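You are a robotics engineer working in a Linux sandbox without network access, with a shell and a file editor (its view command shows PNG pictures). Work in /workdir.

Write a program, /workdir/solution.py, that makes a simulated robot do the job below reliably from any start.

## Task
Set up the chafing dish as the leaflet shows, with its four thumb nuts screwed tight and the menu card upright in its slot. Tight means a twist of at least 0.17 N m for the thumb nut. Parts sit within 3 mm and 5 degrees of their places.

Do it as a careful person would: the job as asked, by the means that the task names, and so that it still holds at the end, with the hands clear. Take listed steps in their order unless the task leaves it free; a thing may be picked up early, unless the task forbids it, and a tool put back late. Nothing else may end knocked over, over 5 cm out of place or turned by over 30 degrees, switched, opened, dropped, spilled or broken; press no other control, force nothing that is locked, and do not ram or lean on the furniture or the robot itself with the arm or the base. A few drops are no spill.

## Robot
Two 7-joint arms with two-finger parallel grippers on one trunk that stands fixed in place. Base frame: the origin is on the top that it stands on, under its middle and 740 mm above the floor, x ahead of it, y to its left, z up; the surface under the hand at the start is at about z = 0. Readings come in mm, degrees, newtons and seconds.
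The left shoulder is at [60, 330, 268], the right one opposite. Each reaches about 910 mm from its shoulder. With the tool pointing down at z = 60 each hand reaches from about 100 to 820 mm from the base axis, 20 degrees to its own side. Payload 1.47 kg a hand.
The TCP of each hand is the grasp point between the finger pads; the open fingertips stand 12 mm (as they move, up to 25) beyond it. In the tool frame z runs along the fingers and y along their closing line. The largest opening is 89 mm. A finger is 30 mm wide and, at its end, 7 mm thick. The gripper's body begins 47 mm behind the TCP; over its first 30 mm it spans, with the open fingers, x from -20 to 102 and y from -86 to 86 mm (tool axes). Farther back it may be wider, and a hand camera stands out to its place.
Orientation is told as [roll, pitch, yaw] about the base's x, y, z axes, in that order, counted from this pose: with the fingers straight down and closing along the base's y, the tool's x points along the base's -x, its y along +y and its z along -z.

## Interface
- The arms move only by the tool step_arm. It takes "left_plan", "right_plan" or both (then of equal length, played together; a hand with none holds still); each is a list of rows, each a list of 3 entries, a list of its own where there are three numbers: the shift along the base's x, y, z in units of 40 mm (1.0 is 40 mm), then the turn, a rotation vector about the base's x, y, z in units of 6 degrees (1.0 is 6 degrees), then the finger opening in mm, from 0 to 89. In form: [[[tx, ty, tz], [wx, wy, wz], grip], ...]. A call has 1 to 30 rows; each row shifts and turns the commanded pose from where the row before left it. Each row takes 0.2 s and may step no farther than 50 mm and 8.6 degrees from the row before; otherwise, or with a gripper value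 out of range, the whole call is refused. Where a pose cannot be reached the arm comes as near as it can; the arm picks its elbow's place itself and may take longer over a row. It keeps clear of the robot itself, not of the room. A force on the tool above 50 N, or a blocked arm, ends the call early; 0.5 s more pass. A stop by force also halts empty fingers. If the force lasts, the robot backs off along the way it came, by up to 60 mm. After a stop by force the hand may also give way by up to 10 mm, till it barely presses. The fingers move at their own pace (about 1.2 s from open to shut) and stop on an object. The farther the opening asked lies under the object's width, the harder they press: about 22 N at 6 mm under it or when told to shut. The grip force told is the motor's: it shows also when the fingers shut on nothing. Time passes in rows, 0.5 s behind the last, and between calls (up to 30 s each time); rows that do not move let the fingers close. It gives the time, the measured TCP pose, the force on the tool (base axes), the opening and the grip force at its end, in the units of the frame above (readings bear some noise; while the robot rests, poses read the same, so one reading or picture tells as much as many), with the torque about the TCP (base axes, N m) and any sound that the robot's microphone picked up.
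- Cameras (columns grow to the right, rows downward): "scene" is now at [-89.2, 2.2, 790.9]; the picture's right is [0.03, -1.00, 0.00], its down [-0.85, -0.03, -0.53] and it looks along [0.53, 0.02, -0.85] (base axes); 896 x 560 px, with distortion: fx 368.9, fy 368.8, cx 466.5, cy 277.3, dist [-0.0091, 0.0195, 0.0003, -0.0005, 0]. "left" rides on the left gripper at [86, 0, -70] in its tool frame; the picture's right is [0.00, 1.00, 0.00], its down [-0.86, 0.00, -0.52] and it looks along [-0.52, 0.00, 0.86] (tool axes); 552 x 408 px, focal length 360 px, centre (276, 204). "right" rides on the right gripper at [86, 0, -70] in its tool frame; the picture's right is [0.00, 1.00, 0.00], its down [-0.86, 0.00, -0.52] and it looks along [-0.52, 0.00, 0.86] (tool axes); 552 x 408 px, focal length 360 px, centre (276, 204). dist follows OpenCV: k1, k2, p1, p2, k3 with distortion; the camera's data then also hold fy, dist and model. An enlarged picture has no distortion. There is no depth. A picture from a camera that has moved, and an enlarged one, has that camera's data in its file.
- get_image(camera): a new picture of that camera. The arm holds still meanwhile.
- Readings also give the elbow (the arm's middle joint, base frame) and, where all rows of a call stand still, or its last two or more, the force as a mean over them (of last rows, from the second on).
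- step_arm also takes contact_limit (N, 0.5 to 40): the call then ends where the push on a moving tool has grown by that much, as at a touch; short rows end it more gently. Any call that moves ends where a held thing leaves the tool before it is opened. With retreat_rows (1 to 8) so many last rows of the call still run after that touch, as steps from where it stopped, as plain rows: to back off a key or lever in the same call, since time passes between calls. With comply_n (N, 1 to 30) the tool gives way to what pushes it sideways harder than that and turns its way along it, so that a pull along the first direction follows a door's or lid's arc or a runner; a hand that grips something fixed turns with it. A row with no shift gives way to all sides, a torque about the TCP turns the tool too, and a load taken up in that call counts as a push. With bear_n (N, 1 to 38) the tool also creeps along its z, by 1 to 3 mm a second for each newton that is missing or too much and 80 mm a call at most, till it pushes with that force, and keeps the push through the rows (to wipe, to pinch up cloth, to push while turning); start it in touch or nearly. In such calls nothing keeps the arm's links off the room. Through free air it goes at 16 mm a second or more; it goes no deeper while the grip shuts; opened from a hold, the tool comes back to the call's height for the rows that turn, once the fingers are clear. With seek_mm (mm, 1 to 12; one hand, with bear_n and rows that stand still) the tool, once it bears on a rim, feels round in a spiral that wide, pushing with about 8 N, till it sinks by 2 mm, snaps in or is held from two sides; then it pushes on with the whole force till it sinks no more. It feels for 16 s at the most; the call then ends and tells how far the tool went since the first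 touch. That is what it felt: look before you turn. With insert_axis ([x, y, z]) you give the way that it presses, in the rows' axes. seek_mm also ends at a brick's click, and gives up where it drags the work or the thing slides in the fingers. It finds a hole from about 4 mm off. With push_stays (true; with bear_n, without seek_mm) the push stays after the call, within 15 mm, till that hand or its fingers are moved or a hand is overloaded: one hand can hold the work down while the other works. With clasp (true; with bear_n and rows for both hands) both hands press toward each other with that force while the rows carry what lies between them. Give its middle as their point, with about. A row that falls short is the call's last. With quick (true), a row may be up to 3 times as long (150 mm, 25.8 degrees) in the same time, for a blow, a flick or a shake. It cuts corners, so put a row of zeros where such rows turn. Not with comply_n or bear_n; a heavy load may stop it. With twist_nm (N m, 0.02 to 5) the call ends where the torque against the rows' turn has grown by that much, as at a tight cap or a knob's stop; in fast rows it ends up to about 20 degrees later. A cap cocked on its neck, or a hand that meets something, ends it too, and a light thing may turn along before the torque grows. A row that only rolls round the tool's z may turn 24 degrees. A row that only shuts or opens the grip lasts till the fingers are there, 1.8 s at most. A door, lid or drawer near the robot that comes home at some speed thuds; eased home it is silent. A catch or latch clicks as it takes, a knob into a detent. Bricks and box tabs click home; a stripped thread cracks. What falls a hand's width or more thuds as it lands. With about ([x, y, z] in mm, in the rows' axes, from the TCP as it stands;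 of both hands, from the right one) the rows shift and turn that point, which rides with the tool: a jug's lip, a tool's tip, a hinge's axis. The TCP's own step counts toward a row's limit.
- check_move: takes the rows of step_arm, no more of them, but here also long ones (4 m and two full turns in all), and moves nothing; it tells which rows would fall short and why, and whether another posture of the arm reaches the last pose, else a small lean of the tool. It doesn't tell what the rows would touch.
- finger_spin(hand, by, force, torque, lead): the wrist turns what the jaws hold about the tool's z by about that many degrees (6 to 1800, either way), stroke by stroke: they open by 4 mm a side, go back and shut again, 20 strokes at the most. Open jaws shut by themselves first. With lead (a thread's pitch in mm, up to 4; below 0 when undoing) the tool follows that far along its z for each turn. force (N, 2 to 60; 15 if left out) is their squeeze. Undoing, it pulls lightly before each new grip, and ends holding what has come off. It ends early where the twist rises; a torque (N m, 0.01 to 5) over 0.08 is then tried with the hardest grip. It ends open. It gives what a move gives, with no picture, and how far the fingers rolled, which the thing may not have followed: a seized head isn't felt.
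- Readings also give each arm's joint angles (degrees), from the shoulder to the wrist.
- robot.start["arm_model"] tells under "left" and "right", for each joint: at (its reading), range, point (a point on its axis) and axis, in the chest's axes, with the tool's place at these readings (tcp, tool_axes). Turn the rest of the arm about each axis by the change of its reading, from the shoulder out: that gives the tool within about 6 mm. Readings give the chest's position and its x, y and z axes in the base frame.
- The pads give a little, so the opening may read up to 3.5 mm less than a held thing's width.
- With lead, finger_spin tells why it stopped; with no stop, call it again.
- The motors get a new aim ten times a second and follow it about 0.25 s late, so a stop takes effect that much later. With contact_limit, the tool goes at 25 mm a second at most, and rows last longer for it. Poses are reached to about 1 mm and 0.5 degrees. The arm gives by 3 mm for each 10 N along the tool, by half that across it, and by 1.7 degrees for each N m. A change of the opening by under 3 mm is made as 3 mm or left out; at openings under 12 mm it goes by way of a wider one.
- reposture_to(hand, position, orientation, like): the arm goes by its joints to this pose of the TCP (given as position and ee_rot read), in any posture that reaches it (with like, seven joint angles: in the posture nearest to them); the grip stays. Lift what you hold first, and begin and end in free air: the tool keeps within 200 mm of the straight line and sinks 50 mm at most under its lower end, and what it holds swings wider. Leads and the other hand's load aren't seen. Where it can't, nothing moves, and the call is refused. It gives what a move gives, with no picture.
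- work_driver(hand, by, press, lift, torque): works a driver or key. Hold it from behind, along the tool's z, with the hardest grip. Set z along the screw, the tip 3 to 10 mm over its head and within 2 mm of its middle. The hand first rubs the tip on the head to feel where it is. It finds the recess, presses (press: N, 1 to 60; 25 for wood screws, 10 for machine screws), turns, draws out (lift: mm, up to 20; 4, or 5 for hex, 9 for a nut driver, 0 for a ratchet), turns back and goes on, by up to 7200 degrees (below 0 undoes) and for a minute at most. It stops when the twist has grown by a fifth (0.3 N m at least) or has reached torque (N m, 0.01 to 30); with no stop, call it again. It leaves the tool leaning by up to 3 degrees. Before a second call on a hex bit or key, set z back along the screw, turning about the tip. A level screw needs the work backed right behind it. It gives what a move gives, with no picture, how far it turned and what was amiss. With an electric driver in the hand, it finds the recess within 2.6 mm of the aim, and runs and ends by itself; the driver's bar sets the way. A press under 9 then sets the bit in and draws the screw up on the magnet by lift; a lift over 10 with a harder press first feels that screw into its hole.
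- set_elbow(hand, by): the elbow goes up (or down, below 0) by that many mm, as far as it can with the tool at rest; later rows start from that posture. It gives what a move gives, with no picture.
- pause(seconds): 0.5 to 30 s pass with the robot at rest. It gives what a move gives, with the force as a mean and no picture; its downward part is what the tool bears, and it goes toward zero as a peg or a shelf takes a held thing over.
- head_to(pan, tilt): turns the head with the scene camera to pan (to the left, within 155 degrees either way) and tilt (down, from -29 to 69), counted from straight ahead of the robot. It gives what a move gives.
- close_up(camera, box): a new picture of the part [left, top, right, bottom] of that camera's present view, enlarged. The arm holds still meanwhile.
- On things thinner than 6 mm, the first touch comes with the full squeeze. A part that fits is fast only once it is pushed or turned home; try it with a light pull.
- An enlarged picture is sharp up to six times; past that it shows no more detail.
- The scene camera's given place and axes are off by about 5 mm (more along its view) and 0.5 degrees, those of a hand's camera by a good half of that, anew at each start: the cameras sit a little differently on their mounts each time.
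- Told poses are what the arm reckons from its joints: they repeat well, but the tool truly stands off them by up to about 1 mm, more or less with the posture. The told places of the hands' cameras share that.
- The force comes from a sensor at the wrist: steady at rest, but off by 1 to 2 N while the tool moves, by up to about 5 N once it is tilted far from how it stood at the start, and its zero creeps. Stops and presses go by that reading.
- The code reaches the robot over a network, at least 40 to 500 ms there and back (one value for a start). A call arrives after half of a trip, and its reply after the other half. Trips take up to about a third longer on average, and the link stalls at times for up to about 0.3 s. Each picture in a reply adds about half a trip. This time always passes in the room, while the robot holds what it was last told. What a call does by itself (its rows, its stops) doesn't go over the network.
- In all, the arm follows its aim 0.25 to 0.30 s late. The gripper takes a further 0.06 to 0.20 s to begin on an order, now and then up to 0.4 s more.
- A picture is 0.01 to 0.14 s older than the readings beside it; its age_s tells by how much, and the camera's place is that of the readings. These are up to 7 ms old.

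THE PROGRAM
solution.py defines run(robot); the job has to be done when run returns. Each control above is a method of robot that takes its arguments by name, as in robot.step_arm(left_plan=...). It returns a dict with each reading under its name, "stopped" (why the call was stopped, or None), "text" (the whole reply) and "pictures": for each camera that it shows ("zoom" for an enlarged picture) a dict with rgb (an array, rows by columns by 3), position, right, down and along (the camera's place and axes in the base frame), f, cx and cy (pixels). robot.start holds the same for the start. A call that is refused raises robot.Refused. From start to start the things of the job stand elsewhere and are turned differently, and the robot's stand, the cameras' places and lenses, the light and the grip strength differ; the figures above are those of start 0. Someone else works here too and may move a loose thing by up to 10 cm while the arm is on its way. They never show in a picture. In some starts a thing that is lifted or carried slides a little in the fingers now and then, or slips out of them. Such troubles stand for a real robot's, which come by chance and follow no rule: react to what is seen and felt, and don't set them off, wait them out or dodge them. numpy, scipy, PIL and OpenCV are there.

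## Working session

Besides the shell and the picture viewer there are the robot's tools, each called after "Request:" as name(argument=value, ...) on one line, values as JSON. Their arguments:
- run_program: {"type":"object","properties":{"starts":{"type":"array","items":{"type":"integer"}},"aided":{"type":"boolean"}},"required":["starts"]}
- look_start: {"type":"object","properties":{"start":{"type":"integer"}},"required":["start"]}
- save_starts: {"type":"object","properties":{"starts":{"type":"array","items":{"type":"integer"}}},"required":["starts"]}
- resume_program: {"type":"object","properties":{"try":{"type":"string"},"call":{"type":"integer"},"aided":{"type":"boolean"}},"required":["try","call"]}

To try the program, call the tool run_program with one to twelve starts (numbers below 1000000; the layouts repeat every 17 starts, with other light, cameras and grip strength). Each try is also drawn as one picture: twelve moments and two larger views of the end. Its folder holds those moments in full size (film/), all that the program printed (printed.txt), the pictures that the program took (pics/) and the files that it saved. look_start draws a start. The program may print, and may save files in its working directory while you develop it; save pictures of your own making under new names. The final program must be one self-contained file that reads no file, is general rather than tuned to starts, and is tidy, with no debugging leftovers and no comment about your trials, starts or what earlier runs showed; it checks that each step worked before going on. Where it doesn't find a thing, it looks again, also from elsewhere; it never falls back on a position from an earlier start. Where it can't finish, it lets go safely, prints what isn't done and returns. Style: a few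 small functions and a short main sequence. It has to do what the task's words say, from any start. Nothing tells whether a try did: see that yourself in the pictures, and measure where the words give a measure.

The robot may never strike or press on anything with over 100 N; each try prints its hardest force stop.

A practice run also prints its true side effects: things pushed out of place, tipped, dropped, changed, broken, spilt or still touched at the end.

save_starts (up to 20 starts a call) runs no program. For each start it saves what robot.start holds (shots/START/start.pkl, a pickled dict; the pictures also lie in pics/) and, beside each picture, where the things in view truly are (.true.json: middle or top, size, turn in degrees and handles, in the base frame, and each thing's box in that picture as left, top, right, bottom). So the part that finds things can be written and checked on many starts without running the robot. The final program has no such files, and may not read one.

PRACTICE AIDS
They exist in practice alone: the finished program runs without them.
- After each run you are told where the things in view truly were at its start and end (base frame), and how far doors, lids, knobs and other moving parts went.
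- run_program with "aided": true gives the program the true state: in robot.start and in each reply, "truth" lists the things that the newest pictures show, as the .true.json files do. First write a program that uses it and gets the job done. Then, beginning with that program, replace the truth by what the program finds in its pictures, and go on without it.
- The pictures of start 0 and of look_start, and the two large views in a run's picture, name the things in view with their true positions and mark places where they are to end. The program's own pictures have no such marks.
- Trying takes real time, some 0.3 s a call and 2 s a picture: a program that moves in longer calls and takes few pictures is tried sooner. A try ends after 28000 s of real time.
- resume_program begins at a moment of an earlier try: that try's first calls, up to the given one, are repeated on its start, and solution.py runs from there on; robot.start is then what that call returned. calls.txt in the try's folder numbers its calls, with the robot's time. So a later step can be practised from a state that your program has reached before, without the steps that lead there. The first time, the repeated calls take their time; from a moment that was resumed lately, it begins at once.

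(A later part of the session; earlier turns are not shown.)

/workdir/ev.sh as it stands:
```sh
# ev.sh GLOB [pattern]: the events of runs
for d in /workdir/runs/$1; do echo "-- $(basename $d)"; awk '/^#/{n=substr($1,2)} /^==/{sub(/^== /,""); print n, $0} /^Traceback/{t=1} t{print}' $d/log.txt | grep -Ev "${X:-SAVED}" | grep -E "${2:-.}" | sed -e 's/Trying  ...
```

```bash
cd /workdir && cat src/g_handling.py
```

```text
# ---------------------------------------------------------------- taking and setting down

RISE = 100
PRESS = {"insert_axis": [0, 0, -1]}
ASIDE = ((0, 0), (0, 0), (1.2, 0.5), (-1.2, -0.5), (-0.5, 1.2), (0.5, -1.2))


@dataclass
class Seat:
    """Where a part belongs on its base, and how deep it goes in."""
    kind: Kind
    base: Part
    local: np.ndarray
    depth: float
    slack: float                                    # a touch higher than this over the seat is on its rim

    @property
    def pose(self):
        return self.base.pose @ self.local


@dataclass
class Plan:
    cost: float
    arm: Arm
    part: Part
    hold: Hold
    joints: np.ndarray


def blindness(T):
    """A cost for tool poses in which the hand's camera looks too far off the plumb line to see what is under it."""
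    return max(0, 130 - lean(T @ CAMERA)) * 0.6


def plan_move(cell, parts, goal, rise, holds=None):
    """The easiest way to take one of these parts that also serves to set it down at `goal`; None if there is none."""
    kind, best, known = parts[0].kind, None, {}
    rooms = {(arm, held): arm.room(but=parts * held) for arm in cell.arms for held in (False, True)}

    def access(arm, T, gap, height, held):
        key = arm, gap, (T.round(2) + 0.0).tobytes()
        if key not in known:
            known[key] = arm.access(T, gap, height, rooms[arm, held])
        return known[key]

    for hold, arm, part in product(sorted(holds or kind.holds, key=attrgetter("cost")), cell.arms, parts):
        if best and hold.cost >= best.cost:
            break
        take = access(arm, part.pose @ hold.grasp, hold.width + 14, RISE, False)
        for turn in turns_of(kind) if take else ():
            put = access(arm, goal @ pose(yaw=turn) @ hold.grasp, hold.width + 8, rise, True)
            if put:
                cost = hold.cost + take.cost + put.cost + abs(take.joints - put.joints).max() / 40
                cost += sum(blindness(T @ hold.grasp) for T in (part.pose, goal @ pose(yaw=turn)))
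                if not best or cost < best.cost:
                    best = Plan(cost, arm, part, hold, take.joints)
    return best


def glide(arm, T, **options):
    stopped = arm.slide(T, **options)
    if stopped:
        raise Trouble(f"the {arm.name} hand was stopped: {stopped}")


def settle(arm, goal, slack):
    """Takes the load to pose `goal`, within `slack` if it can; the last small steps are halved, as they overshoot."""
    glide(arm, goal @ inv(arm.carried), contact_limit=8)
    for _ in range(4):
        miss, turn = goal[:3, 3] - arm.load.pose[:3, 3], turn_between(arm.load.pose, goal)
        turn *= abs(turn) > 110 * slack / max(arm.load.kind.size, 80)
        if norm(miss[:2]) < slack and not turn.any():
            break
        middle = pose(*arm.load.pose[:3, 3])
        glide(arm, middle @ from_twist(0.55 * np.r_[miss[:2], 0, turn]) @ inv(middle) @ arm.tool)


def finger_axes(arm):
    """Upright axes at the pads, with y along the closing line."""
    line = arm.tool[:3, 1]
    ahead = np.cross(line, [0, 0, 1]) / norm(line[:2])
    return from_axes(ahead, line, np.cross(ahead, line), apply(arm.tool, [0, 0, 12]))


def check_load(arm):
    """Sees whether the part still lies in the fingers as it did, and if not, how it lies now."""
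    part, axes = arm.load, finger_axes(arm)
    pictures = [arm.look(part.corners), arm.cell.look(part.corners)]
    solids, small = arm.cell.solids(but=[part]), part.kind.size < 100
    best = fit([part], pictures, np.full(6, 0.1), solids=solids, reach=2)
    best.quality += 0.1 * small
    slips = product((0, 10, 20, 30, 40), [0], (0, -12, 12)) if small else product([0], (0, -6, 6), (0, -7, 7, -16, 16))
    for sunk, roll, pitch in slips:
        slip = axes @ pose(0, 0, -sunk, 0, pitch, roll) @ inv(axes)
        found = fit([part.moved(slip)], pictures, [1.5, 0.3, 5, 3, 6, 2], axes, solids, 8)
        found.move = found.move @ slip
        best = max(best, found, key=QUALITY)
        if best.quality > 0.72:
            break
    if not is_sure(part.kind, best, 0.9):
        raise Trouble(f"it can't be seen how the {part.kind.name} lies in the fingers")
    part.pose = best.move @ part.pose
    arm.carried = inv(arm.tool) @ part.pose


def approach(plan):
    """Brings the open fingers down round the part, following it by eye."""
    arm, part, hold = plan.arm, plan.part, plan.hold
    tips = apply(part.pose @ hold.grasp, oblong(30, 0, fingertip(hold.width)))
    height = min(part.corners[:, 2].max() - tips[:, 2].min() + 10, RISE - 20)
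    arm.travel(plan.joints)
    arm.stay(gap=max(hold.width + 30, 70))
    for _ in range(4):
        if not refit(arm.cell, [part], [arm.look(part.corners)], reach=12):
            break
        target = backed(part.pose @ hold.grasp, height)
        if distance(arm.tool, target) < 3:
            return glide(arm, part.pose @ hold.grasp, contact_limit=6)
        glide(arm, target, gap=hold.width + 14, contact_limit=10 if lean(part.pose) > 1 else None)
    raise missing(part)


def lift(arm):
    """Lifts the load straight up till it is free of what is round it."""
    (middle, half), room = arm.load.kind.box, arm.room()
    if arm.load.kind is LEG and 5 < lean(arm.load.pose) < 40:
        glide(arm, shifted(arm.tool, *20 * arm.load.pose[:3, 2]), pace=8, contact_limit=15)
    points = points_in([(arm.load.pose @ pose(*middle), half)])
    height = next((z for z in range(35, 150, 15) if room.clearance(points + [0, 0, z]) > 12), 150)
    glide(arm, shifted(arm.tool, z=height), pace=12, contact_limit=30)


def pick(plan):
    arm, part = plan.arm, plan.part
    plan.hold.cost += 12
    approach(plan)
    arm.stay(gap=0)
    arm.width = plan.hold.width
    spread = [2, 2, 0.01, 0.5, 0.05, 2] if lean(part.pose) < 1 else [2, 2, 1, 3, 1, 3]
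    if not (refit(arm.cell, [part], [arm.look(part.corners)], spread, finger_axes(arm), 4) and arm.grips):
        raise missing(part)
    plan.hold.cost -= 12
    arm.load, arm.carried, part.base = part, inv(arm.tool) @ part.pose, None
    lift(arm)


def reared(arm, T):
    """The posture that holds the load at pose T with its free end up, which eases the grip; None if there is none."""
    room, grip = arm.room(), pose(*(T @ inv(arm.carried))[:3, 3])
    axis = np.cross(T[:3, 3] - grip[:3, 3], [0, 0, 1])
    for angle in (65, 50, 35):
        turn = grip @ from_twist(np.r_[0, 0, 0, angle * axis / norm(axis)]) @ inv(grip)
        way = arm.access(shifted(turn @ T @ inv(arm.carried), z=25), arm.width, 0, room)
        if way:
            return way.joints


def way_over(arm, goal, rise):
    """The handiest of the load's like turns for coming down to `goal`, and the posture for it; None if there is none."""
    room, ways = arm.room(), []
    for turn in turns_of(arm.load.kind):
        way = arm.access(goal @ pose(yaw=turn) @ inv(arm.carried), arm.width + 8, rise, room)
        if way:
            ways.append((way.cost + abs(way.joints - arm.joints).max() / 40, turn, way.joints))
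    return min(ways, key=lambda way: way[0])[1:] if ways else None


def carry(arm, goal, rise):
    """Takes the load to `rise` over `goal`; tells by which turn it will sit there."""
    way = way_over(arm, goal, rise)
    if not way:
        raise Trouble(f"the {arm.load.kind.name} can't be set down as it is held")
    turn, joints = way
    if arm.load.kind is FRAME and norm((arm.load.pose - goal)[:2, 3]) > 100:
        level = goal[2, 3] + rise
        for via in [reared(arm, levelled(T, level)) for T in (arm.load.pose, goal @ pose(yaw=turn))]:
            if via is not None:
                arm.travel(via)
    arm.travel(joints)
    return turn


def sight(arm, picture):
    """Corrects the place of the stand by how the picture shows it."""
    cell, stand = arm.cell, arm.cell.group(arm.cell.tray)
    if arm.load:
        picture.fingers += [(frame, half + 4) for frame, half in arm.load.solids]
    if refit(cell, stand, [picture], STILL, reach=2.5) or refit(cell, stand, [picture], NEAR):
        cell.tray.lost = False
    elif picture.inside(picture.edges(stand, cell.solids(but=stand))[1]).sum() > 40:
        raise missing(cell.tray)


def hover(arm, seat, aside):
    """Brings the load, by eye, to just over its seat."""
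    turn = carry(arm, seat.pose, seat.depth + 60)
    for height, slack in ((18, 2), (5, 0.4)):
        sight(arm, arm.look())
        check_load(arm)
        settle(arm, shifted(seat.pose @ pose(yaw=turn), *aside, seat.depth + height), slack)


def lower(arm, level, limit=6):
    """Lowers the load till it touches; tells how far over `level` it then is."""
    arm.slide(shifted(arm.tool, z=level - 4 - arm.load.pose[2, 3]), pace=3, contact_limit=limit)
    return arm.load.pose[2, 3] - level


def insert(arm, seat):
    """Lowers the load into its seat, feeling for the way in if it lands on the rim."""
    level = seat.pose[2, 3]
    if lower(arm, level) > seat.slack and lower(arm, level) > seat.slack:
        arm.stay(10, bear_n=8, seek_mm=3, **PRESS)
        if lower(arm, level) > seat.slack:
            raise Trouble(f"the {seat.kind.name} doesn't go in")


def withdraw(arm):
    """Opens the fingers and draws them back."""
    arm.load = None
    arm.stay(gap=max(arm.opening, arm.read("finger_gap") + 9))
    glide(arm, backed(arm.tool, 25), pace=8)
    glide(arm, backed(arm.tool, RISE - 25), gap=max(arm.opening, 50))


def still_holds(arm):
    """After a mishap: lets the fingers shut, and tells whether the load is still between them."""
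    part, arm.load = arm.load, None
    arm.stay(6)
    if arm.read("finger_gap") > 2:
        arm.load, arm.width = part, float(arm.read("finger_gap"))
    else:
        part.pose, part.lost = levelled(part.pose), True
    return arm.load is not None


def deliver(arm, seat, enter=insert):
    """Brings the load into its seat, trying afresh if it slides or lands on the rim."""
    cell = arm.cell
    for aside in ASIDE:
        if not way_over(arm, seat.pose, seat.depth + 60):
            break
        try:
            hover(arm, seat, aside)
            return enter(arm, seat)
        except Trouble as trouble:
            if not still_holds(arm):
                raise
            print(f"Trying again: {trouble}")
        glide(arm, shifted(arm.tool, z=max(10, seat.pose[2, 3] + seat.depth + 60 - arm.load.pose[2, 3])), pace=8)
        if cell.tray.lost:
            relocate(cell, cell.tray, [arm.look(), cell.look(area_corners(around(cell.tray.middle, 240)))])
    raise Trouble(f"the {seat.kind.name} can't be brought into its seat")


def free_spots(cell, part, turn=EYE):
    """Poses, nearest first, at which the part has room on the table where something as large has stood."""
    room = Room(FURNITURE[1:] + cell.solids(but=[part]))
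    turned = Part(part.kind, turn @ pose(*-part.kind.box[0]))
    for spot in sorted(cell.spots, key=lambda spot: norm(spot.middle - part.middle)):
        placed = turned.moved(shifted(spot.pose, z=-turned.corners[:, 2].min()))
        if spot.kind.size >= part.kind.size and room.clearance(points_in(placed.solids)) > 10:
            yield placed.pose


def set_down(arm, goals):
    """Puts the load on the table at the first of the poses that the arm can reach, or else on what is under it."""
    part, goal = arm.load, next((T for T in goals if way_over(arm, T, 60)), None)
    if goal is not None:
        carry(arm, goal, 60)
    lower(arm, -30)
    withdraw(arm)
    part.lost = True


def clear_hands(cell):
    """Frees the hands of what they hold and takes them away from things."""
    for arm in cell.arms:
        if arm.load and still_holds(arm):
            set_down(arm, free_spots(cell, arm.load))
        if arm.room().clearance(*placed_balls(arm.side, arm.joints, hand_balls(arm.opening))) < 20:
            withdraw(arm)
        arm.park()


def relay(cell, part, seat):
    """Takes a part that lies awkwardly to a pose on the table that is better for it; tells whether there was one."""
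    rooms = [(arm, arm.room()) for arm in cell.arms]
    holds = [hold for hold in part.kind.holds
             if any(arm.access(part.pose @ hold.grasp, hold.width + 14, RISE, room) for arm, room in rooms)]
    turns = [EYE] + [pose(yaw=yaw, pitch=90) for yaw in range(0, 360, 45) if part.kind.topples > 90]
    for goal in [T for turn in turns for T in list(free_spots(cell, part, turn))[:3]] if holds else ():
        plan = plan_move(cell, [part], goal, 60, holds)
        if plan and plan_move(cell, [Part(part.kind, goal)], seat.pose, seat.depth + 60):
            pick(plan)
            set_down(plan.arm, [goal])
            return True
    return False
```

```bash
cd /workdir && cat src/h_steps.py src/i_job.py
```

```text
# ---------------------------------------------------------------- the steps

TIGHT = 0.27
SLOT = pose(0, -102, 12)


def loose_parts(cell, kind):
    return [part for part in cell.of(kind) if part.root is not cell.tray]


def fetch(cell, seat):
    """Takes up a part for the seat, one that has fallen on other things first; tells which arm has it."""
    complete(cell, [seat.kind])
    for _ in range(3):
        loose = loose_parts(cell, seat.kind)
        astray = [part for part in loose if not part.base and (part.pose[2, 3] > 1 or lean(part.pose) > 1)]
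        for parts in filter(None, [[part] for part in astray] + [[part for part in loose if part not in astray]]):
            plan = plan_move(cell, parts, seat.pose, seat.depth + 60)
            if plan:
                pick(plan)
                return plan.arm
            if relay(cell, parts[0], seat):
                review(cell)
                break
        else:
            break
    raise Trouble(f"no {seat.kind.name} can be brought to its place")


def lies_in(part, seat, slack, tilt=4):
    """Whether the part lies in the seat, within this many mm and degrees."""
    turns = [turn_between(seat.pose @ pose(yaw=yaw), part.pose) for yaw in turns_of(part.kind)]
    return distance(part.pose, seat.pose) < slack and min(map(norm, turns)) < tilt + 7.5 * (not part.kind.period)


def play(kind):
    """How far from its seat a part may seem to be: those that the seat doesn't centre are held to less."""
    return 2.3 if kind in (DISH, LID) else 4.5


def note_seated(part, seat):
    turn = min(turns_of(part.kind), key=lambda yaw: norm(turn_between(seat.pose @ pose(yaw=yaw), part.pose)))
    part.pose = levelled(part.pose, seat.pose[2, 3]) if part.kind in (PAN, DISH, LID) else seat.pose @ pose(yaw=turn)
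    part.base, part.lost = seat.base, False


def inspect(arm, seat, part):
    """Sees that the part sits in its seat, and notes it as seated."""
    pictures = [arm.look(), arm.cell.look(part.corners)]
    sight(arm, pictures[0])
    note_seated(part, seat)
    if not (refit(arm.cell, [part], pictures, [2, 2, 0.5, 0.3, 0.3, 2]) and lies_in(part, seat, play(part.kind))):
        raise missing(part)
    note_seated(part, seat)


def put_part(cell, seat):
    for part in loose_parts(cell, seat.kind):
        if lies_in(part, seat, play(part.kind)):
            return note_seated(part, seat)
    arm = fetch(cell, seat)
    part = arm.load
    deliver(arm, seat)
    part.lost = True
    withdraw(arm)
    inspect(arm, seat, part)


def spin_tight(arm, seat):
    """Spins the nut between the fingers down its stud till it is tight."""
    upright = from_above(0, 0, 5, 0, 24.5)[4].grasp
    for _ in range(6):
        reply = arm.order("finger_spin", hand=arm.name, by=1080, force=15, torque=TIGHT, lead=1)
        arm.opening = float(arm.read("finger_gap"))
        if "torque asked" in (reply["stopped"] or ""):
            return
        level = max(arm.tool[2, 3], (seat.pose @ upright)[2, 3])
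        glide(arm, pose(*seat.pose[:2, 3], level, heading(-arm.tool[:3, 0])) @ DOWN)
    raise Trouble("the thumb nut doesn't get tight")


def put_nut(cell, seat):
    start = Seat(NUT, seat.base, seat.local @ pose(z=5), 4, 2.5)
    nut, arm = next((nut for nut in loose_parts(cell, NUT) if lies_in(nut, start, 8, 10)), None), None
    if not nut:
        arm = fetch(cell, start)
        nut = arm.load
        deliver(arm, start)
        arm.load, nut.lost = None, True
        if lean(arm.tool @ DOWN) > 3:
            withdraw(arm)
            arm.park()
            arm = None
    if not arm:
        nut.pose = levelled(start.pose, np.clip(nut.pose[2, 3], seat.pose[2, 3], start.pose[2, 3]))
        plan = plan_move(cell, [nut], nut.pose, RISE, [hold for hold in NUT.holds if lean(hold.grasp @ DOWN) < 1])
        if not plan:
            raise Trouble("the thumb nut can't be reached from straight above")
        approach(plan)
        arm = plan.arm
    spin_tight(arm, seat)
    withdraw(arm)
    inspect(arm, seat, nut)


def beside_slot(cell, y, z, gap):
    """Brings a hand to the slot's side of the stand, the fingers' narrow sides at y and their tips at z on the tray."""
    ways = []
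    for arm, tilt in product(cell.arms, (0, 8, -8)):
        local = pose(0, y, z, 90, tilt) @ DOWN @ pose(x=15.5, z=-fingertip(gap))
        way = arm.access(cell.tray.pose @ local, gap, 60, arm.room())
        if way:
            ways.append((way.cost + abs(tilt) + 10 * arm.parked, arm, local, way.joints))
    if not ways:
        raise Trouble("the slot's side of the stand can't be reached")
    _, arm, local, joints = min(ways, key=lambda way: way[0])
    for other in cell.arms:
        if other is not arm:
            other.park()
    arm.travel(joints)
    arm.stay(gap=gap)
    sight(arm, arm.look())
    glide(arm, cell.tray.pose @ local, contact_limit=4)
    return arm


def along_tray(arm, y):
    return shifted(arm.tool, *y * arm.cell.tray.pose[:3, 1])


def leaning_seat(cell, bother=60):
    """The seat in which the card is wedged in the slot, leaning out for the hand to clear the frame; None if none."""
    ways = []
    for angle in (15, 17, 19):
        sunk = (4.8 - 4 * np.cos(np.radians(angle))) / np.sin(np.radians(angle))
        local = SLOT @ pose(y=-2.4, z=12, roll=angle) @ pose(y=2, z=-sunk)
        seat = Seat(CARD, cell.tray, shifted(local, y=0.7), sunk, 1)
        plan = plan_move(cell, cell.of(CARD), shifted(seat.pose, *cell.tray.pose[:3, 1]), seat.depth + 60)
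        if plan and plan.cost < bother:
            ways.append((plan.cost + angle, seat))
    return min(ways, key=lambda way: way[0])[1] if ways else None


def slot_in_reach(cell):
    """Whether a hand will be able to lean the card into its slot once the frame is on."""
    cell.parts.append(Part(FRAME, cell.tray.pose @ pose(z=112)))
    seat = leaning_seat(cell, 32)
    cell.parts.pop()
    return seat is not None


def drag_tray(cell, goal):
    """Slides the empty tray to `goal` by its two rings."""
    plan = plan_move(cell, [cell.tray], goal, RISE, both_ways(0, 0, 14, 90, 56))
    if not plan or Room(cell.solids(but=[cell.tray])).clearance(points_in(Part(TRAY, goal).solids)) < 3:
        raise Trouble("there is no room to slide the burner tray")
    arm = plan.arm
    approach(plan)
    arm.stay(gap=0)
    arm.slide(goal @ plan.hold.grasp, pace=4, contact_limit=35)
    cell.tray.pose = levelled(arm.tool @ inv(plan.hold.grasp))
    withdraw(arm)
    sight(arm, arm.look())


def wedge(arm, seat):
    """Lowers the leaning card into the slot's mouth."""
    if lower(arm, seat.pose[2, 3], 3) > seat.slack:
        arm.slide(along_tray(arm, -2), pace=0.5, bear_n=3, **PRESS)


def put_card(cell, seat):
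    """Leans the card into the slot's mouth, as the frame leaves the hand no room over it, then pushes it upright."""
    card = cell.of(CARD)[0]
    if not lies_in(card, seat, 15, 30):
        if not (leaning := leaning_seat(cell)):
            raise Trouble("the menu card can't be brought to its slot")
        arm = fetch(cell, leaning)
        deliver(arm, leaning, wedge)
        card.lost = True
        withdraw(arm)
    arm = beside_slot(cell, -126, 60, 20)
    arm.slide(along_tray(arm, 21), pace=1.5, contact_limit=3)
    glide(arm, along_tray(arm, -5))
    card.pose = seat.pose
    glide(arm, shifted(arm.tool, z=25))
    glide(arm, along_tray(arm, 18))
    arm.slide(shifted(arm.tool, z=-22), pace=2, contact_limit=4)
    withdraw(arm)
    inspect(arm, seat, card)


# ---------------------------------------------------------------- the job

def steps(cell):
    """The seats of each of the leaflet's steps, in its order."""
    tray, frame, pan = cell.tray, cell.of(FRAME)[0], cell.of(PAN)[0]
    yield [Seat(CAN, tray, pose(x, 0, 12), 12, 6) for x in (-55, 55)]
    yield [Seat(LEG, tray, pose(x, y, 12), 22, 5) for x, y in SOCKETS]
    yield [Seat(FRAME, tray, pose(z=112), 21, 7)]
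    yield [Seat(NUT, frame, pose(x, y, 12), 9, 7.5) for x, y in SOCKETS]
    yield [Seat(PAN, frame, pose(z=-31), 43, 12)]
    yield [Seat(DISH, pan, pose(x, 0, 3), 67, 12) for x in (-53, 53)]
    yield [Seat(LID, pan, inv(pan.pose) @ dish.pose @ pose(z=56), 8, 3.5) for dish in cell.of(DISH)]
    yield [Seat(CARD, tray, SLOT, 12, 2)]


def open_seats(cell):
    """The seats that are not yet filled, in the leaflet's order and the farthest first."""
    for seats in steps(cell):
        for seat in sorted(seats, key=lambda seat: -norm(seat.pose[:2, 3])):
            if not any(part.base is seat.base and distance(part.pose, seat.pose) < 10 for part in cell.of(seat.kind)):
                yield seat


def persist(cell, step, goal):
    """Does a step, starting afresh after each mishap."""
    for _ in range(7):
        try:
            clear_hands(cell)
            review(cell)
            return step(cell, goal)
        except Trouble as trouble:
            print(f"Trying again: {trouble}")
    raise Trouble("it still doesn't work")


def fill(cell, seat):
    persist(cell, {NUT: put_nut, CARD: put_card}.get(seat.kind, put_part), seat)


def set_tray(cell):
    if not slot_in_reach(cell):
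        with suppress(Trouble):
            persist(cell, drag_tray, cell.tray.pose @ pose(y=40))


def run(robot):
    cell = Cell(robot)
    try:
        get_ready(cell)
        set_tray(cell)
        while seat := next(open_seats(cell), None):
            fill(cell, seat)
    except Trouble as trouble:
        print(f"Giving up: {trouble}")
        left = [seat.kind for seat in open_seats(cell)] if cell.spots else [CAN, LEG, FRAME, NUT, PAN, DISH, LID, CARD]
        print("Not in place:", ", ".join(kind.name for kind in left))
    with suppress(Trouble):
        clear_hands(cell)
```

Request:
run_program(starts=[18,56,57,58], aided=true)

```text
start 18: the program ran to its end; ended at 282 s after 153 calls; force stops 0; side effects: none; picture: runs/026_start18/film.png
truly, at the start (base frame, mm): burner tray middle [567.0, 108.0, 17.0], turned 88.0 degrees; square leg middle [734.0, -37.0, 66.0], turned 95.0 degrees; square leg middle [730.0, 13.0, 66.0], turned 95.0 degrees; square leg middle [726.0, 63.0, 66.0], turned 95.0 degrees; square leg middle [722.0, 113.0, 66.0], turned 95.0 degrees; fuel can middle [759.0, 442.0, 21.0], turned 99.0 degrees; fuel can middle [720.0, 532.0, 21.0], turned 84.0 degrees; pan frame middle [691.0, -251.0, 6.0], turned 90.0 degrees; water pan middle [480.0, -203.0, 35.0], turned 89.0 degrees; food dish middle [474.0, 360.0, 32.0], turned -167.0 degrees; dish lid middle [606.0, 357.0, 16.0], turned -180.0 degrees; food dish middle [416.0, 528.0, 32.0], turned -175.0 degrees; dish lid middle [587.0, 540.0, 16.0], turned -169.0 degrees; menu card middle [714.0, 207.0, 33.0], turned 95.0 degrees; thumb nut middle [762.0, 309.0, 10.0], turned 80.0 degrees; thumb nut middle [687.0, 419.0, 10.0], turned 79.0 degrees
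truly, at the end (base frame, mm): burner tray middle [528.0, 110.0, 17.0], turned 89.0 degrees; square leg middle [734.0, -37.0, 66.0], turned 95.0 degrees; square leg middle [730.0, 13.0, 66.0], turned 95.0 degrees; square leg middle [726.0, 63.0, 66.0], turned 95.0 degrees; square leg middle [722.0, 113.0, 66.0], turned 95.0 degrees; fuel can middle [759.0, 442.0, 21.0], turned 99.0 degrees; fuel can middle [720.0, 532.0, 21.0], turned 84.0 degrees; pan frame middle [691.0, -251.0, 6.0], turned 90.0 degrees; water pan middle [480.0, -203.0, 35.0], turned 89.0 degrees; food dish middle [474.0, 360.0, 32.0], turned -167.0 degrees; dish lid middle [606.0, 357.0, 16.0], turned -180.0 degrees; food dish middle [416.0, 528.0, 32.0], turned -175.0 degrees; dish lid middle [587.0, 540.0, 16.0], turned -169.0 degrees; menu card middle [714.0, 207.0, 33.0], turned 95.0 degrees; thumb nut middle [762.0, 309.0, 10.0], turned 80.0 degrees; thumb nut middle [687.0, 419.0, 10.0], turned 79.0 degrees
FAILED it still doesn't work

start 56: the program ran to its end; ended at 709 s after 525 calls; force stops 0; side effects: none; picture: runs/026_start56/film.png
truly, at the start (base frame, mm): burner tray middle [543.0, 113.0, 17.0], turned 91.0 degrees; square leg middle [732.0, -48.0, 66.0], turned 91.0 degrees; square leg middle [732.0, 2.0, 66.0], turned 91.0 degrees; square leg middle [731.0, 52.0, 66.0], turned 91.0 degrees; square leg middle [730.0, 102.0, 66.0], turned 91.0 degrees; fuel can middle [751.0, 449.0, 21.0], turned 85.0 degrees; fuel can middle [759.0, 559.0, 21.0], turned 89.0 degrees; pan frame middle [674.0, -273.0, 6.0], turned 93.0 degrees; water pan middle [475.0, -210.0, 35.0], turned 90.0 degrees; food dish middle [470.0, 366.0, 32.0], turned -180.0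 degrees; dish lid middle [601.0, 365.0, 16.0], turned 173.0 degrees; food dish middle [432.0, 527.0, 32.0], turned 177.0 degrees; dish lid middle [563.0, 559.0, 16.0], turned 179.0 degrees; menu card middle [729.0, 197.0, 33.0], turned 91.0 degrees; thumb nut middle [767.0, 320.0, 10.0], turned 88.0 degrees; thumb nut middle [781.0, 370.0, 10.0], turned 93.0 degrees
truly, at the end (base frame, mm): burner tray middle [543.0, 113.0, 17.0], turned 91.0 degrees; square leg middle [475.0, -26.0, 73.0], turned 90.0 degrees; square leg middle [470.0, 248.0, 73.0], turned 1.0 degrees; square leg middle [595.0, -24.0, 73.0], turned 91.0 degrees; square leg middle [589.0, 251.0, 73.0], turned 91.0 degrees; fuel can middle [531.0, 167.0, 33.0], turned 27.0 degrees; fuel can middle [533.0, 57.0, 33.0], turned 90.0 degrees; pan frame middle [533.0, 114.0, 118.0], turned 91.0 degrees; water pan middle [534.0, 114.0, 116.0], turned 91.0 degrees; food dish middle [533.0, 167.0, 117.0], turned 91.0 degrees; dish lid middle [538.0, 61.0, 157.0], turned 91.0 degrees; food dish middle [536.0, 61.0, 117.0], turned 91.0 degrees; dish lid middle [534.0, 168.0, 157.0], turned 91.0 degrees; menu card middle [634.0, 115.0, 40.0], turned -89.0 degrees; thumb nut middle [767.0, 320.0, 10.0], turned 88.0 degrees; thumb nut middle [781.0, 370.0, 10.0], turned 93.0 degrees

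start 57: the program ran to its end; ended at 416 s after 285 calls; force stops 0; side effects: none; picture: runs/026_start57/film.png
truly, at the start (base frame, mm): burner tray middle [539.0, -94.0, 17.0], turned 133.0 degrees; square leg middle [750.0, -101.0, 66.0], turned 126.0 degrees; square leg middle [720.0, -60.0, 66.0], turned 126.0 degrees; square leg middle [691.0, -20.0, 66.0], turned 126.0 degrees; square leg middle [661.0, 20.0, 66.0], turned 126.0 degrees; fuel can middle [421.0, 266.0, 21.0], turned 160.0 degrees; fuel can middle [350.0, 326.0, 21.0], turned 116.0 degrees; pan frame middle [870.0, -260.0, 6.0], turned 133.0 degrees; water pan middle [695.0, -374.0, 35.0], turned 136.0 degrees; food dish middle [291.0, 8.0, 32.0], turned -141.0 degrees; dish lid middle [384.0, 120.0, 16.0], turned -141.0 degrees; food dish middle [122.0, 78.0, 32.0], turned -135.0 degrees; dish lid middle [224.0, 260.0, 16.0], turned -156.0 degrees; menu card middle [605.0, 97.0, 33.0], turned 126.0 degrees; thumb nut middle [547.0, 185.0, 10.0], turned 153.0 degrees; thumb nut middle [511.0, 230.0, 10.0], turned 117.0 degrees
truly, at the end (base frame, mm): burner tray middle [514.0, -114.0, 17.0], turned 134.0 degrees; square leg middle [367.0, -65.0, 73.0], turned 44.0 degrees; square leg middle [453.0, 19.0, 73.0], turned 44.0 degrees; square leg middle [645.0, -177.0, 73.0], turned 134.0 degrees; square leg middle [559.0, -261.0, 73.0], turned 44.0 degrees; fuel can middle [544.0, -161.0, 33.0], turned 99.0 degrees; fuel can middle [468.0, -83.0, 33.0], turned 55.0 degrees; pan frame middle [507.0, -121.0, 118.0], turned 134.0 degrees; water pan middle [695.0, -374.0, 35.0], turned 136.0 degrees; food dish middle [291.0, 8.0, 32.0], turned -141.0 degrees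; dish lid middle [384.0, 120.0, 16.0], turned -141.0 degrees; food dish middle [122.0, 78.0, 32.0], turned -135.0 degrees; dish lid middle [224.0, 260.0, 16.0], turned -156.0 degrees; menu card middle [605.0, 97.0, 33.0], turned 126.0 degrees; thumb nut middle [547.0, 185.0, 10.0], turned 153.0 degrees; thumb nut middle [511.0, 230.0, 10.0], turned 117.0 degrees
FAILED it still doesn't work

start 58: the program ran to its end; ended at 739 s after 430 calls; force stops 0; side effects: none; picture: runs/026_start58/film.png
truly, at the start (base frame, mm): burner tray middle [531.0, -95.0, 17.0], turned 136.0 degrees; square leg middle [772.0, -41.0, 66.0], turned 135.0 degrees; square leg middle [737.0, -5.0, 66.0], turned 135.0 degrees; square leg middle [702.0, 30.0, 66.0], turned 135.0 degrees; square leg middle [667.0, 66.0, 66.0], turned 135.0 degrees; fuel can middle [403.0, 254.0, 21.0], turned 138.0 degrees; fuel can middle [341.0, 304.0, 21.0], turned 129.0 degrees; pan frame middle [874.0, -317.0, 6.0], turned 137.0 degrees; water pan middle [697.0, -437.0, 35.0], turned 133.0 degrees; food dish middle [284.0, 10.0, 32.0], turned -138.0 degrees; dish lid middle [392.0, 113.0, 16.0], turned -133.0 degrees; food dish middle [114.0, 79.0, 32.0], turned -138.0 degrees; dish lid middle [231.0, 222.0, 16.0], turned -144.0 degrees; menu card middle [600.0, 133.0, 33.0], turned 135.0 degrees; thumb nut middle [538.0, 104.0, 10.0], turned 156.0 degrees; thumb nut middle [536.0, 198.0, 10.0], turned 154.0 degrees
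truly, at the end (base frame, mm): burner tray middle [531.0, -95.0, 17.0], turned 136.0 degrees; square leg middle [382.0, -52.0, 73.0], turned 47.0 degrees; square leg middle [664.0, -154.0, 73.0], turned 136.0 degrees; square leg middle [582.0, -241.0, 73.0], turned 136.0 degrees; square leg middle [465.0, 34.0, 73.0], turned 136.0 degrees; fuel can middle [564.0, -141.0, 33.0], turned 169.0 degrees; fuel can middle [484.0, -66.0, 33.0], turned 25.0 degrees; pan frame middle [525.0, -541.0, 6.0], turned 100.0 degrees; water pan middle [715.0, -434.0, 35.0], turned 128.0 degrees; food dish middle [284.0, 10.0, 32.0], turned -138.0 degrees; dish lid middle [392.0, 113.0, 16.0], turned -133.0 degrees; food dish middle [114.0, 79.0, 32.0], turned -138.0 degrees; dish lid middle [231.0, 222.0, 16.0], turned -144.0 degrees; menu card middle [600.0, 133.0, 33.0], turned 135.0 degrees; thumb nut middle [538.0, 104.0, 10.0], turned 156.0 degrees; thumb nut middle [536.0, 198.0, 10.0], turned 154.0 degrees
FAILED it still doesn't work
```

```bash
cd /workdir && X='SAVED|XXPLAN ' W=230 sh ev.sh '026*'
```

```text
-- 026_start18
44 NO PLAN menu card (655.9 105.3 21|15 0 88.5) 0.1
44 NO PLAN menu card (655.9 105.3 21.4|17 0 88.5) 0.1
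44 NO PLAN menu card (655.8 105.3 21.7|19 0 88.5) 0.1
45 PLAN burner tray left 0 (0 0 35.6|0 0 90) [ 24. 19. 0. 107. 0. 53. 23.] 0
59 PLAN fuel can left 19 (-0.9 -0.9 40.9|0 12 -135) [-18. 43. 0. 73. -7. 54. 30.] 2
62 PRINT the fuel can is not where it should be
64 PLACES fuel can lost [720. 565. 20.] [] truth [((720 532 21) 84 0) ((759 442 21) 99 0)]
73 MAKE fuel can [720. 565. 20.] 3 NONE truth ((720 532 21) 84 0) 14s
74 PLAN fuel can left 19 (-1.1 -0.6 40.9|0 12 -150) [-19. 41. 0. 75. -3. 51. 13.] 1.9
77 PRINT the fuel can is not where it should be
79 PLACES fuel can lost [719. 565. 20.] [] truth [((720 532 21) 84 0) ((759 442 21) 99 0)]
88 MAKE fuel can [719. 565. 20.] 3 NONE truth ((720 532 21) 84 0) 13s
89 PLAN fuel can left 19 (-1.3 0 40.9|0 12 180) [-21. 42. 0. 74. 5. 52. -24.] 2.8
92 PRINT the fuel can is not where it should be
94 PLACES fuel can lost [720. 565. 20.] [] truth [((720 532 21) 84 0) ((759 442 21) 99 0)]
103 MAKE fuel can [720. 565. 20.] 3 NONE truth ((720 532 21) 84 0) 14s
104 PLAN fuel can left 20 (-1.3 -0.3 40.9|0 12 -165) [-20. 41. 0. 76. 1. 51. -6.] 2.7
107 PRINT the fuel can is not where it should be
109 PLACES fuel can lost [719. 565. 20.] [] truth [((720 532 21) 84 0) ((759 442 21) 99 0)]
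118 MAKE fuel can [719. 565. 20.] 3 NONE truth ((720 532 21) 84 0) 13s
119 PLAN fuel can left 20 (-1.3 0.3 40.9|0 12 165) [-22. 43. 0. 72. 9. 56. -41.] 2.6
122 PRINT the fuel can is not where it should be
124 PLACES fuel can lost [719. 564. 20.] [] truth [((720 532 21) 84 0) ((759 442 21) 99 0)]
133 MAKE fuel can [719. 564. 20.] 3 NONE truth ((720 532 21) 84 0) 13s
134 PLAN fuel can left 20 (-0.6 -1.1 40.9|0 12 -120) [-17. 44. 0. 70. -10. 57. 47.] 2.6
137 PRINT the fuel can is not where it should be
139 PLACES fuel can lost [719. 565. 20.] [] truth [((720 532 21) 84 0) ((759 442 21) 99 0)]
148 MAKE fuel can [719. 565. 20.] 3 NONE truth ((720 532 21) 84 0) 14s
149 PLAN fuel can left 21 (-1.1 0.6 40.9|0 12 150) [-22. 46. 0. 67. 11. 60. -57.] 2.6
152 PRINT the fuel can is not where it should be
152 FAILED it still doesn't work
-- 026_start56
45 PLAN menu card left 51 (2 0 76.1|0 12 0) [ 7. 46. 0. 58. 12. 74. -86.] 0.2
45 PLAN menu card left 35 (2 -0 73.1|0 -12 180) [ 7. 47. 0. 58. 12. 74. 94.] 0.2
45 PLAN menu card left 29 (3.9 0 71.5|0 24 0) [ 3. 46. 0. 62. 25. 72. -94.] 0.3
46 PLAN fuel can left 11 (-1.1 0.6 40.9|0 12 150) [-12. 45. 0. 69. 10. 58. -47.] 1
72 DONE fuel can call 72 t 131.6
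74 PLAN fuel can left 16 (-1.3 -0.3 40.9|0 12 -165) [-18. 52. 0. 58. 1. 58. -4.] 0.3
103 DONE fuel can call 103 t 165.8
105 PLAN leg left 18 (0 2.1 106.6|0 12 90) [20. 41. 0. 64. -5. 64. 22.] 0.3
134 DONE leg call 134 t 204.4
137 PLAN leg left 20 (0 4.1 92.9|-0 24 90) [ 25. 37. 0. 78. -14. 44. 34.] 0.6
162 DONE leg call 162 t 238.2
164 PLAN leg left 23 (0 4.1 92.9|-0 24 90) [ 29. 43. 0. 68. -15. 49. 37.] 0.4
194 DONE leg call 194 t 277.6
196 PLAN leg left 27 (0 4.1 92.9|-0 24 90) [ 33. 51. 0. 54. -16. 56. 40.] 0.3
226 DONE leg call 226 t 314.9
228 PLAN pan frame right 31 (-132.2 0 24.4|0 0 90) [ -7. 35. 0. 85. 0. 60. -10.] 0.3
255 DONE pan frame call 255 t 352.4
257 PLAN water pan right 6 (-116 0 72.6|0 0 90) [ 21. -7. -20. 134. -3. 53. 3.] 0
283 DONE water pan call 283 t 386.4
285 PLAN food dish left 1 (-49 0 70.6|0 0 90) [-25. 3. 0. 123. 0. 54. 62.] 0
290 PRINT the food dish is not where it should be
295 PLACES food dish lost [432. 527. 32.] [[413 568 10]] truth [((431 596 32) 177 0)]
305 MAKE food dish [413. 568. 10.] 3 q0.81 [431. 596.2 33.9] lean2 truth ((431 596 32) 177 0) 27s
305 PLAN food dish left 2 (49 0 70.6|0 0 -90) [ -5. 2. 0. 124. -0. 54. 86.] 0
334 DONE food dish call 334 t 462.3
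337 PLAN food dish left 10 (-49 43 70.6|0 0 90) [-28. 4. 0. 122. -0. 54. 59.] 0.1
363 DONE food dish call 363 t 496.6
365 PLAN dish lid left 1 (0 0 38.9|0 0 -75) [-25. 21. 0. 105. -0. 54. 80.] 0.2
391 PRINT the dish lid is not where it should be
393 PLACES dish lid lost [535. 168. 157.] [[597 188 85] [542 556 10]] truth [((534 168 157) 91 0)]
402 MAKE dish lid [535. 168. 157.] 3 q0.97 [534.4 167.7 158.2] lean1 truth ((534 168 157) 91 0) 20s
402 PLAN dish lid left 0 (0 0 38.9|0 0 -45) [ 18. 3. 0. 104. 1. 71. 64.] 0.2
427 DONE dish lid call 427 t 576.3
429 PLAN dish lid left 1 (0 0 38.9|0 0 0) [ -4. 19. 0. 107. 0. 53. -11.] 0.1
454 DONE dish lid call 454 t 605.9
456 PLAN menu card left 50 (2 -0 76.1|0 -12 180) [ 7. 46. 0. 58. 12. 74. 94.] 0.2
456 PLAN menu card left 35 (2 -0 73.1|0 -12 180) [ 7. 47. 0. 58. 12. 74. 94.] 0.2
456 PLAN menu card left 29 (3.9 0 71.5|0 24 0) [ 3. 46. 0. 62. 25. 72. -94.] 0.3
456 PLAN menu card left 30 (3.9 0 71.5|0 24 0) [ 3. 46. 0. 62. 25. 72. -94.] 0.3
465 PRINT the menu card can't be brought into its seat
474 PLACES menu card lost [602. 365. 27.] [[617 376 10] [774 209 10]] truth [((603 366 28) 174 0)]
484 MAKE menu card [617. 376. 10.] 3 q1.04 [603.2 365.5 29.4] lean0 truth ((603 366 28) 174 0) 15s
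484 PLAN menu card left 49 (-2 0 76.1|0 -12 0) [-3. 27. 0. 88. -2. 77. -9.] 0.3
484 PLAN menu card left 34 (-2 0 73.1|0 -12 0) [-3. 27. 0. 88. -2. 77. -9.] 0.2
484 PLAN menu card left 38 (-3.9 0 71.5|0 -24 0) [-2. 40. 0. 68. -3. 96. -8.] 0.3
484 PLAN menu card left 35 (-2 0 73.1|0 -12 0) [-3. 27. 0. 88. -2. 77. -9.] 0.2
524 DONE menu card call 524 t 706.4
-- 026_start57
41 PLAN menu card left 54 (3.9 0 77.5|0 24 0) [ 20. 13. 0. 115. 24. 34. -52.] 0.6
41 PLAN menu card left 34 (3.9 0 74.5|0 24 0) [ 20. 14. 0. 115. 24. 33. -52.] 0.4
41 PLAN menu card left 34 (3.9 0 74.5|0 24 0) [ 20. 14. 0. 115. 24. 33. -52.] 0.4
42 PLAN burner tray left 0 (0 0 35.6|0 0 90) [42. 38. 0. 79. -0. 63. 86.] 0
56 PLAN fuel can left 9 (0 0 38.2|0 0 90) [ 10. -12. 0. 146. -0. 46. -80.] 0.8
82 DONE fuel can call 82 t 155.9
84 PLAN fuel can left 4 (0 0 38.2|0 0 90) [ 0. -29. 0. 160. 0. 49. -90.] 0.3
110 DONE fuel can call 110 t 191.1
112 PLAN leg left 21 (4.1 0 92.9|0 24 0) [ 26. 36. 0. 80. 16. 44. -37.] 1.2
140 DONE leg call 140 t 229.1
142 PLAN leg left 22 (0 4.1 92.9|-0 24 90) [ 34. 36. 0. 76. -26. 62. 81.] 0.9
168 DONE leg call 168 t 265.1
170 PLAN leg left 24 (4.1 0 92.9|0 24 0) [ 28. 47. 0. 61. 13. 51. -32.] 0.4
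202 DONE leg call 202 t 306.9
205 PLAN leg left 35 (5.9 0 93|0 36 0) [ 29. 51. 0. 59. 23. 39. -39.] 0.5
231 DONE leg call 231 t 342.9
234 PLAN pan frame right 87 (132.2 47.6 28.5|-0 24 90) [ 24. 39. -20. 87. 40. 42. -61.] 1.1
265 LEANT on something up to 5 N
267 LEANT on something up to 32 N
268 LEANT on something up to 13 N
269 LEANT on something up to 13 N
270 LEANT on something up to 8 N
274 DONE pan frame call 274 t 405.9
279 NO PLAN water pan (505.2 -120.7 81|-0 -0 134.5) 0.2
279 PRINT no water pan can be brought to its place
280 NO PLAN water pan (505.2 -120.7 81|-0 -0 134.5) 0.4
280 PRINT no water pan can be brought to its place
281 NO PLAN water pan (505.2 -120.7 81|-0 -0 134.5) 0.4
281 PRINT no water pan can be brought to its place
282 NO PLAN water pan (505.2 -120.7 81|-0 -0 134.5) 0.3
282 PRINT no water pan can be brought to its place
283 NO PLAN water pan (505.2 -120.7 81|-0 -0 134.5) 0.2
283 PRINT no water pan can be brought to its place
284 NO PLAN water pan (505.2 -120.7 81|-0 -0 134.5) 0.2
284 PRINT no water pan can be brought to its place
285 NO PLAN water pan (505.2 -120.7 81|-0 -0 134.5) 0.2
285 PRINT no water pan can be brought to its place
285 FAILED it still doesn't work
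-- 026_start58
41 PLAN menu card left 31 (0 0 73.6|0 0 0) [ 20. 22. 0. 97. 0. 62. -25.] 0.4
41 PLAN menu card left 11 (0 0 70.6|0 0 0) [ 20. 22. 0. 97. 0. 61. -25.] 0.1
41 PLAN menu card left 2 (0 0 67.6|0 0 0) [ 20. 22. 0. 97. 0. 61. -25.] 0
42 PLAN fuel can left 9 (0 0 38.2|0 0 90) [ 12. -15. 0. 149. 0. 47. -78.] 0.9
67 DONE fuel can call 67 t 124.8
69 PLAN fuel can left 4 (0 0 38.2|0 0 -135) [ 5. -31. 0. 161. 0. 50. 50.] 0.5
100 DONE fuel can call 100 t 161.4
102 PLAN leg left 21 (4.1 0 92.9|0 24 0) [ 24. 43. 0. 69. 12. 47. -27.] 0.8
131 DONE leg call 131 t 195.3
133 PLAN leg left 22 (4.1 0 92.9|0 24 0) [ 23. 32. 0. 86. 14. 41. -31.] 0.6
162 DONE leg call 162 t 232.2
164 PLAN leg left 2 (0 0 89|0 0 0) [ 23. 41. 0. 64. 0. 75. -22.] 0
192 DONE leg call 192 t 264.3
194 PLAN leg left 35 (5.9 0 93|0 36 0) [ 25. 47. 0. 67. 21. 34. -34.] 0.5
222 DONE leg call 222 t 299.2
225 PLAN pan frame right 110 (132.2 47.6 28.5|-0 24 90) [ 31. 44. -40. 86. 57. 54. -78.] 1.4
243 PRINT the pan frame has slipped
245 PLACES pan frame lost [ 464. -334. 6.] [[371 -348 90]] truth [((525 -541 6) 100 0)]
255 MAKE pan frame [ 371. -348. 90.] 3 NONE truth ((525 -541 6) 100 0) 26s
265 MAKE pan frame [ 464. -334. 6.] 3 NONE truth ((525 -541 6) 100 0) 34s
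275 PRINT the pan frame can't be found
276 PLACES pan frame lost [ 464. -334. 6.] [[371 -347 90]] truth [((525 -541 6) 100 0)]
286 MAKE pan frame [ 371. -347. 90.] 3 NONE truth ((525 -541 6) 100 0) 27s
296 MAKE pan frame [ 464. -334. 6.] 3 NONE truth ((525 -541 6) 100 0) 35s
306 PRINT the pan frame can't be found
307 PLACES pan frame lost [ 464. -334. 6.] [[371 -347 90]] truth [((525 -541 6) 100 0)]
317 MAKE pan frame [ 371. -347. 90.] 3 NONE truth ((525 -541 6) 100 0) 26s
327 MAKE pan frame [ 464. -334. 6.] 3 NONE truth ((525 -541 6) 100 0) 36s
337 PRINT the pan frame can't be found
338 PLACES pan frame lost [ 464. -334. 6.] [[371 -348 90]] truth [((525 -541 6) 100 0)]
348 MAKE pan frame [ 371. -348. 90.] 3 NONE truth ((525 -541 6) 100 0) 25s
358 MAKE pan frame [ 464. -334. 6.] 3 NONE truth ((525 -541 6) 100 0) 35s
368 PRINT the pan frame can't be found
369 PLACES pan frame lost [ 464. -334. 6.] [[371 -348 90]] truth [((525 -541 6) 100 0)]
379 MAKE pan frame [ 371. -348. 90.] 3 NONE truth ((525 -541 6) 100 0) 26s
389 MAKE pan frame [ 464. -334. 6.] 3 NONE truth ((525 -541 6) 100 0) 34s
399 PRINT the pan frame can't be found
400 PLACES pan frame lost [ 464. -334. 6.] [[371 -348 90]] truth [((525 -541 6) 100 0)]
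410 MAKE pan frame [ 371. -348. 90.] 3 NONE truth ((525 -541 6) 100 0) 26s
420 MAKE pan frame [ 464. -334. 6.] 3 NONE truth ((525 -541 6) 100 0) 35s
430 PRINT the pan frame can't be found
430 FAILED it still doesn't work
```

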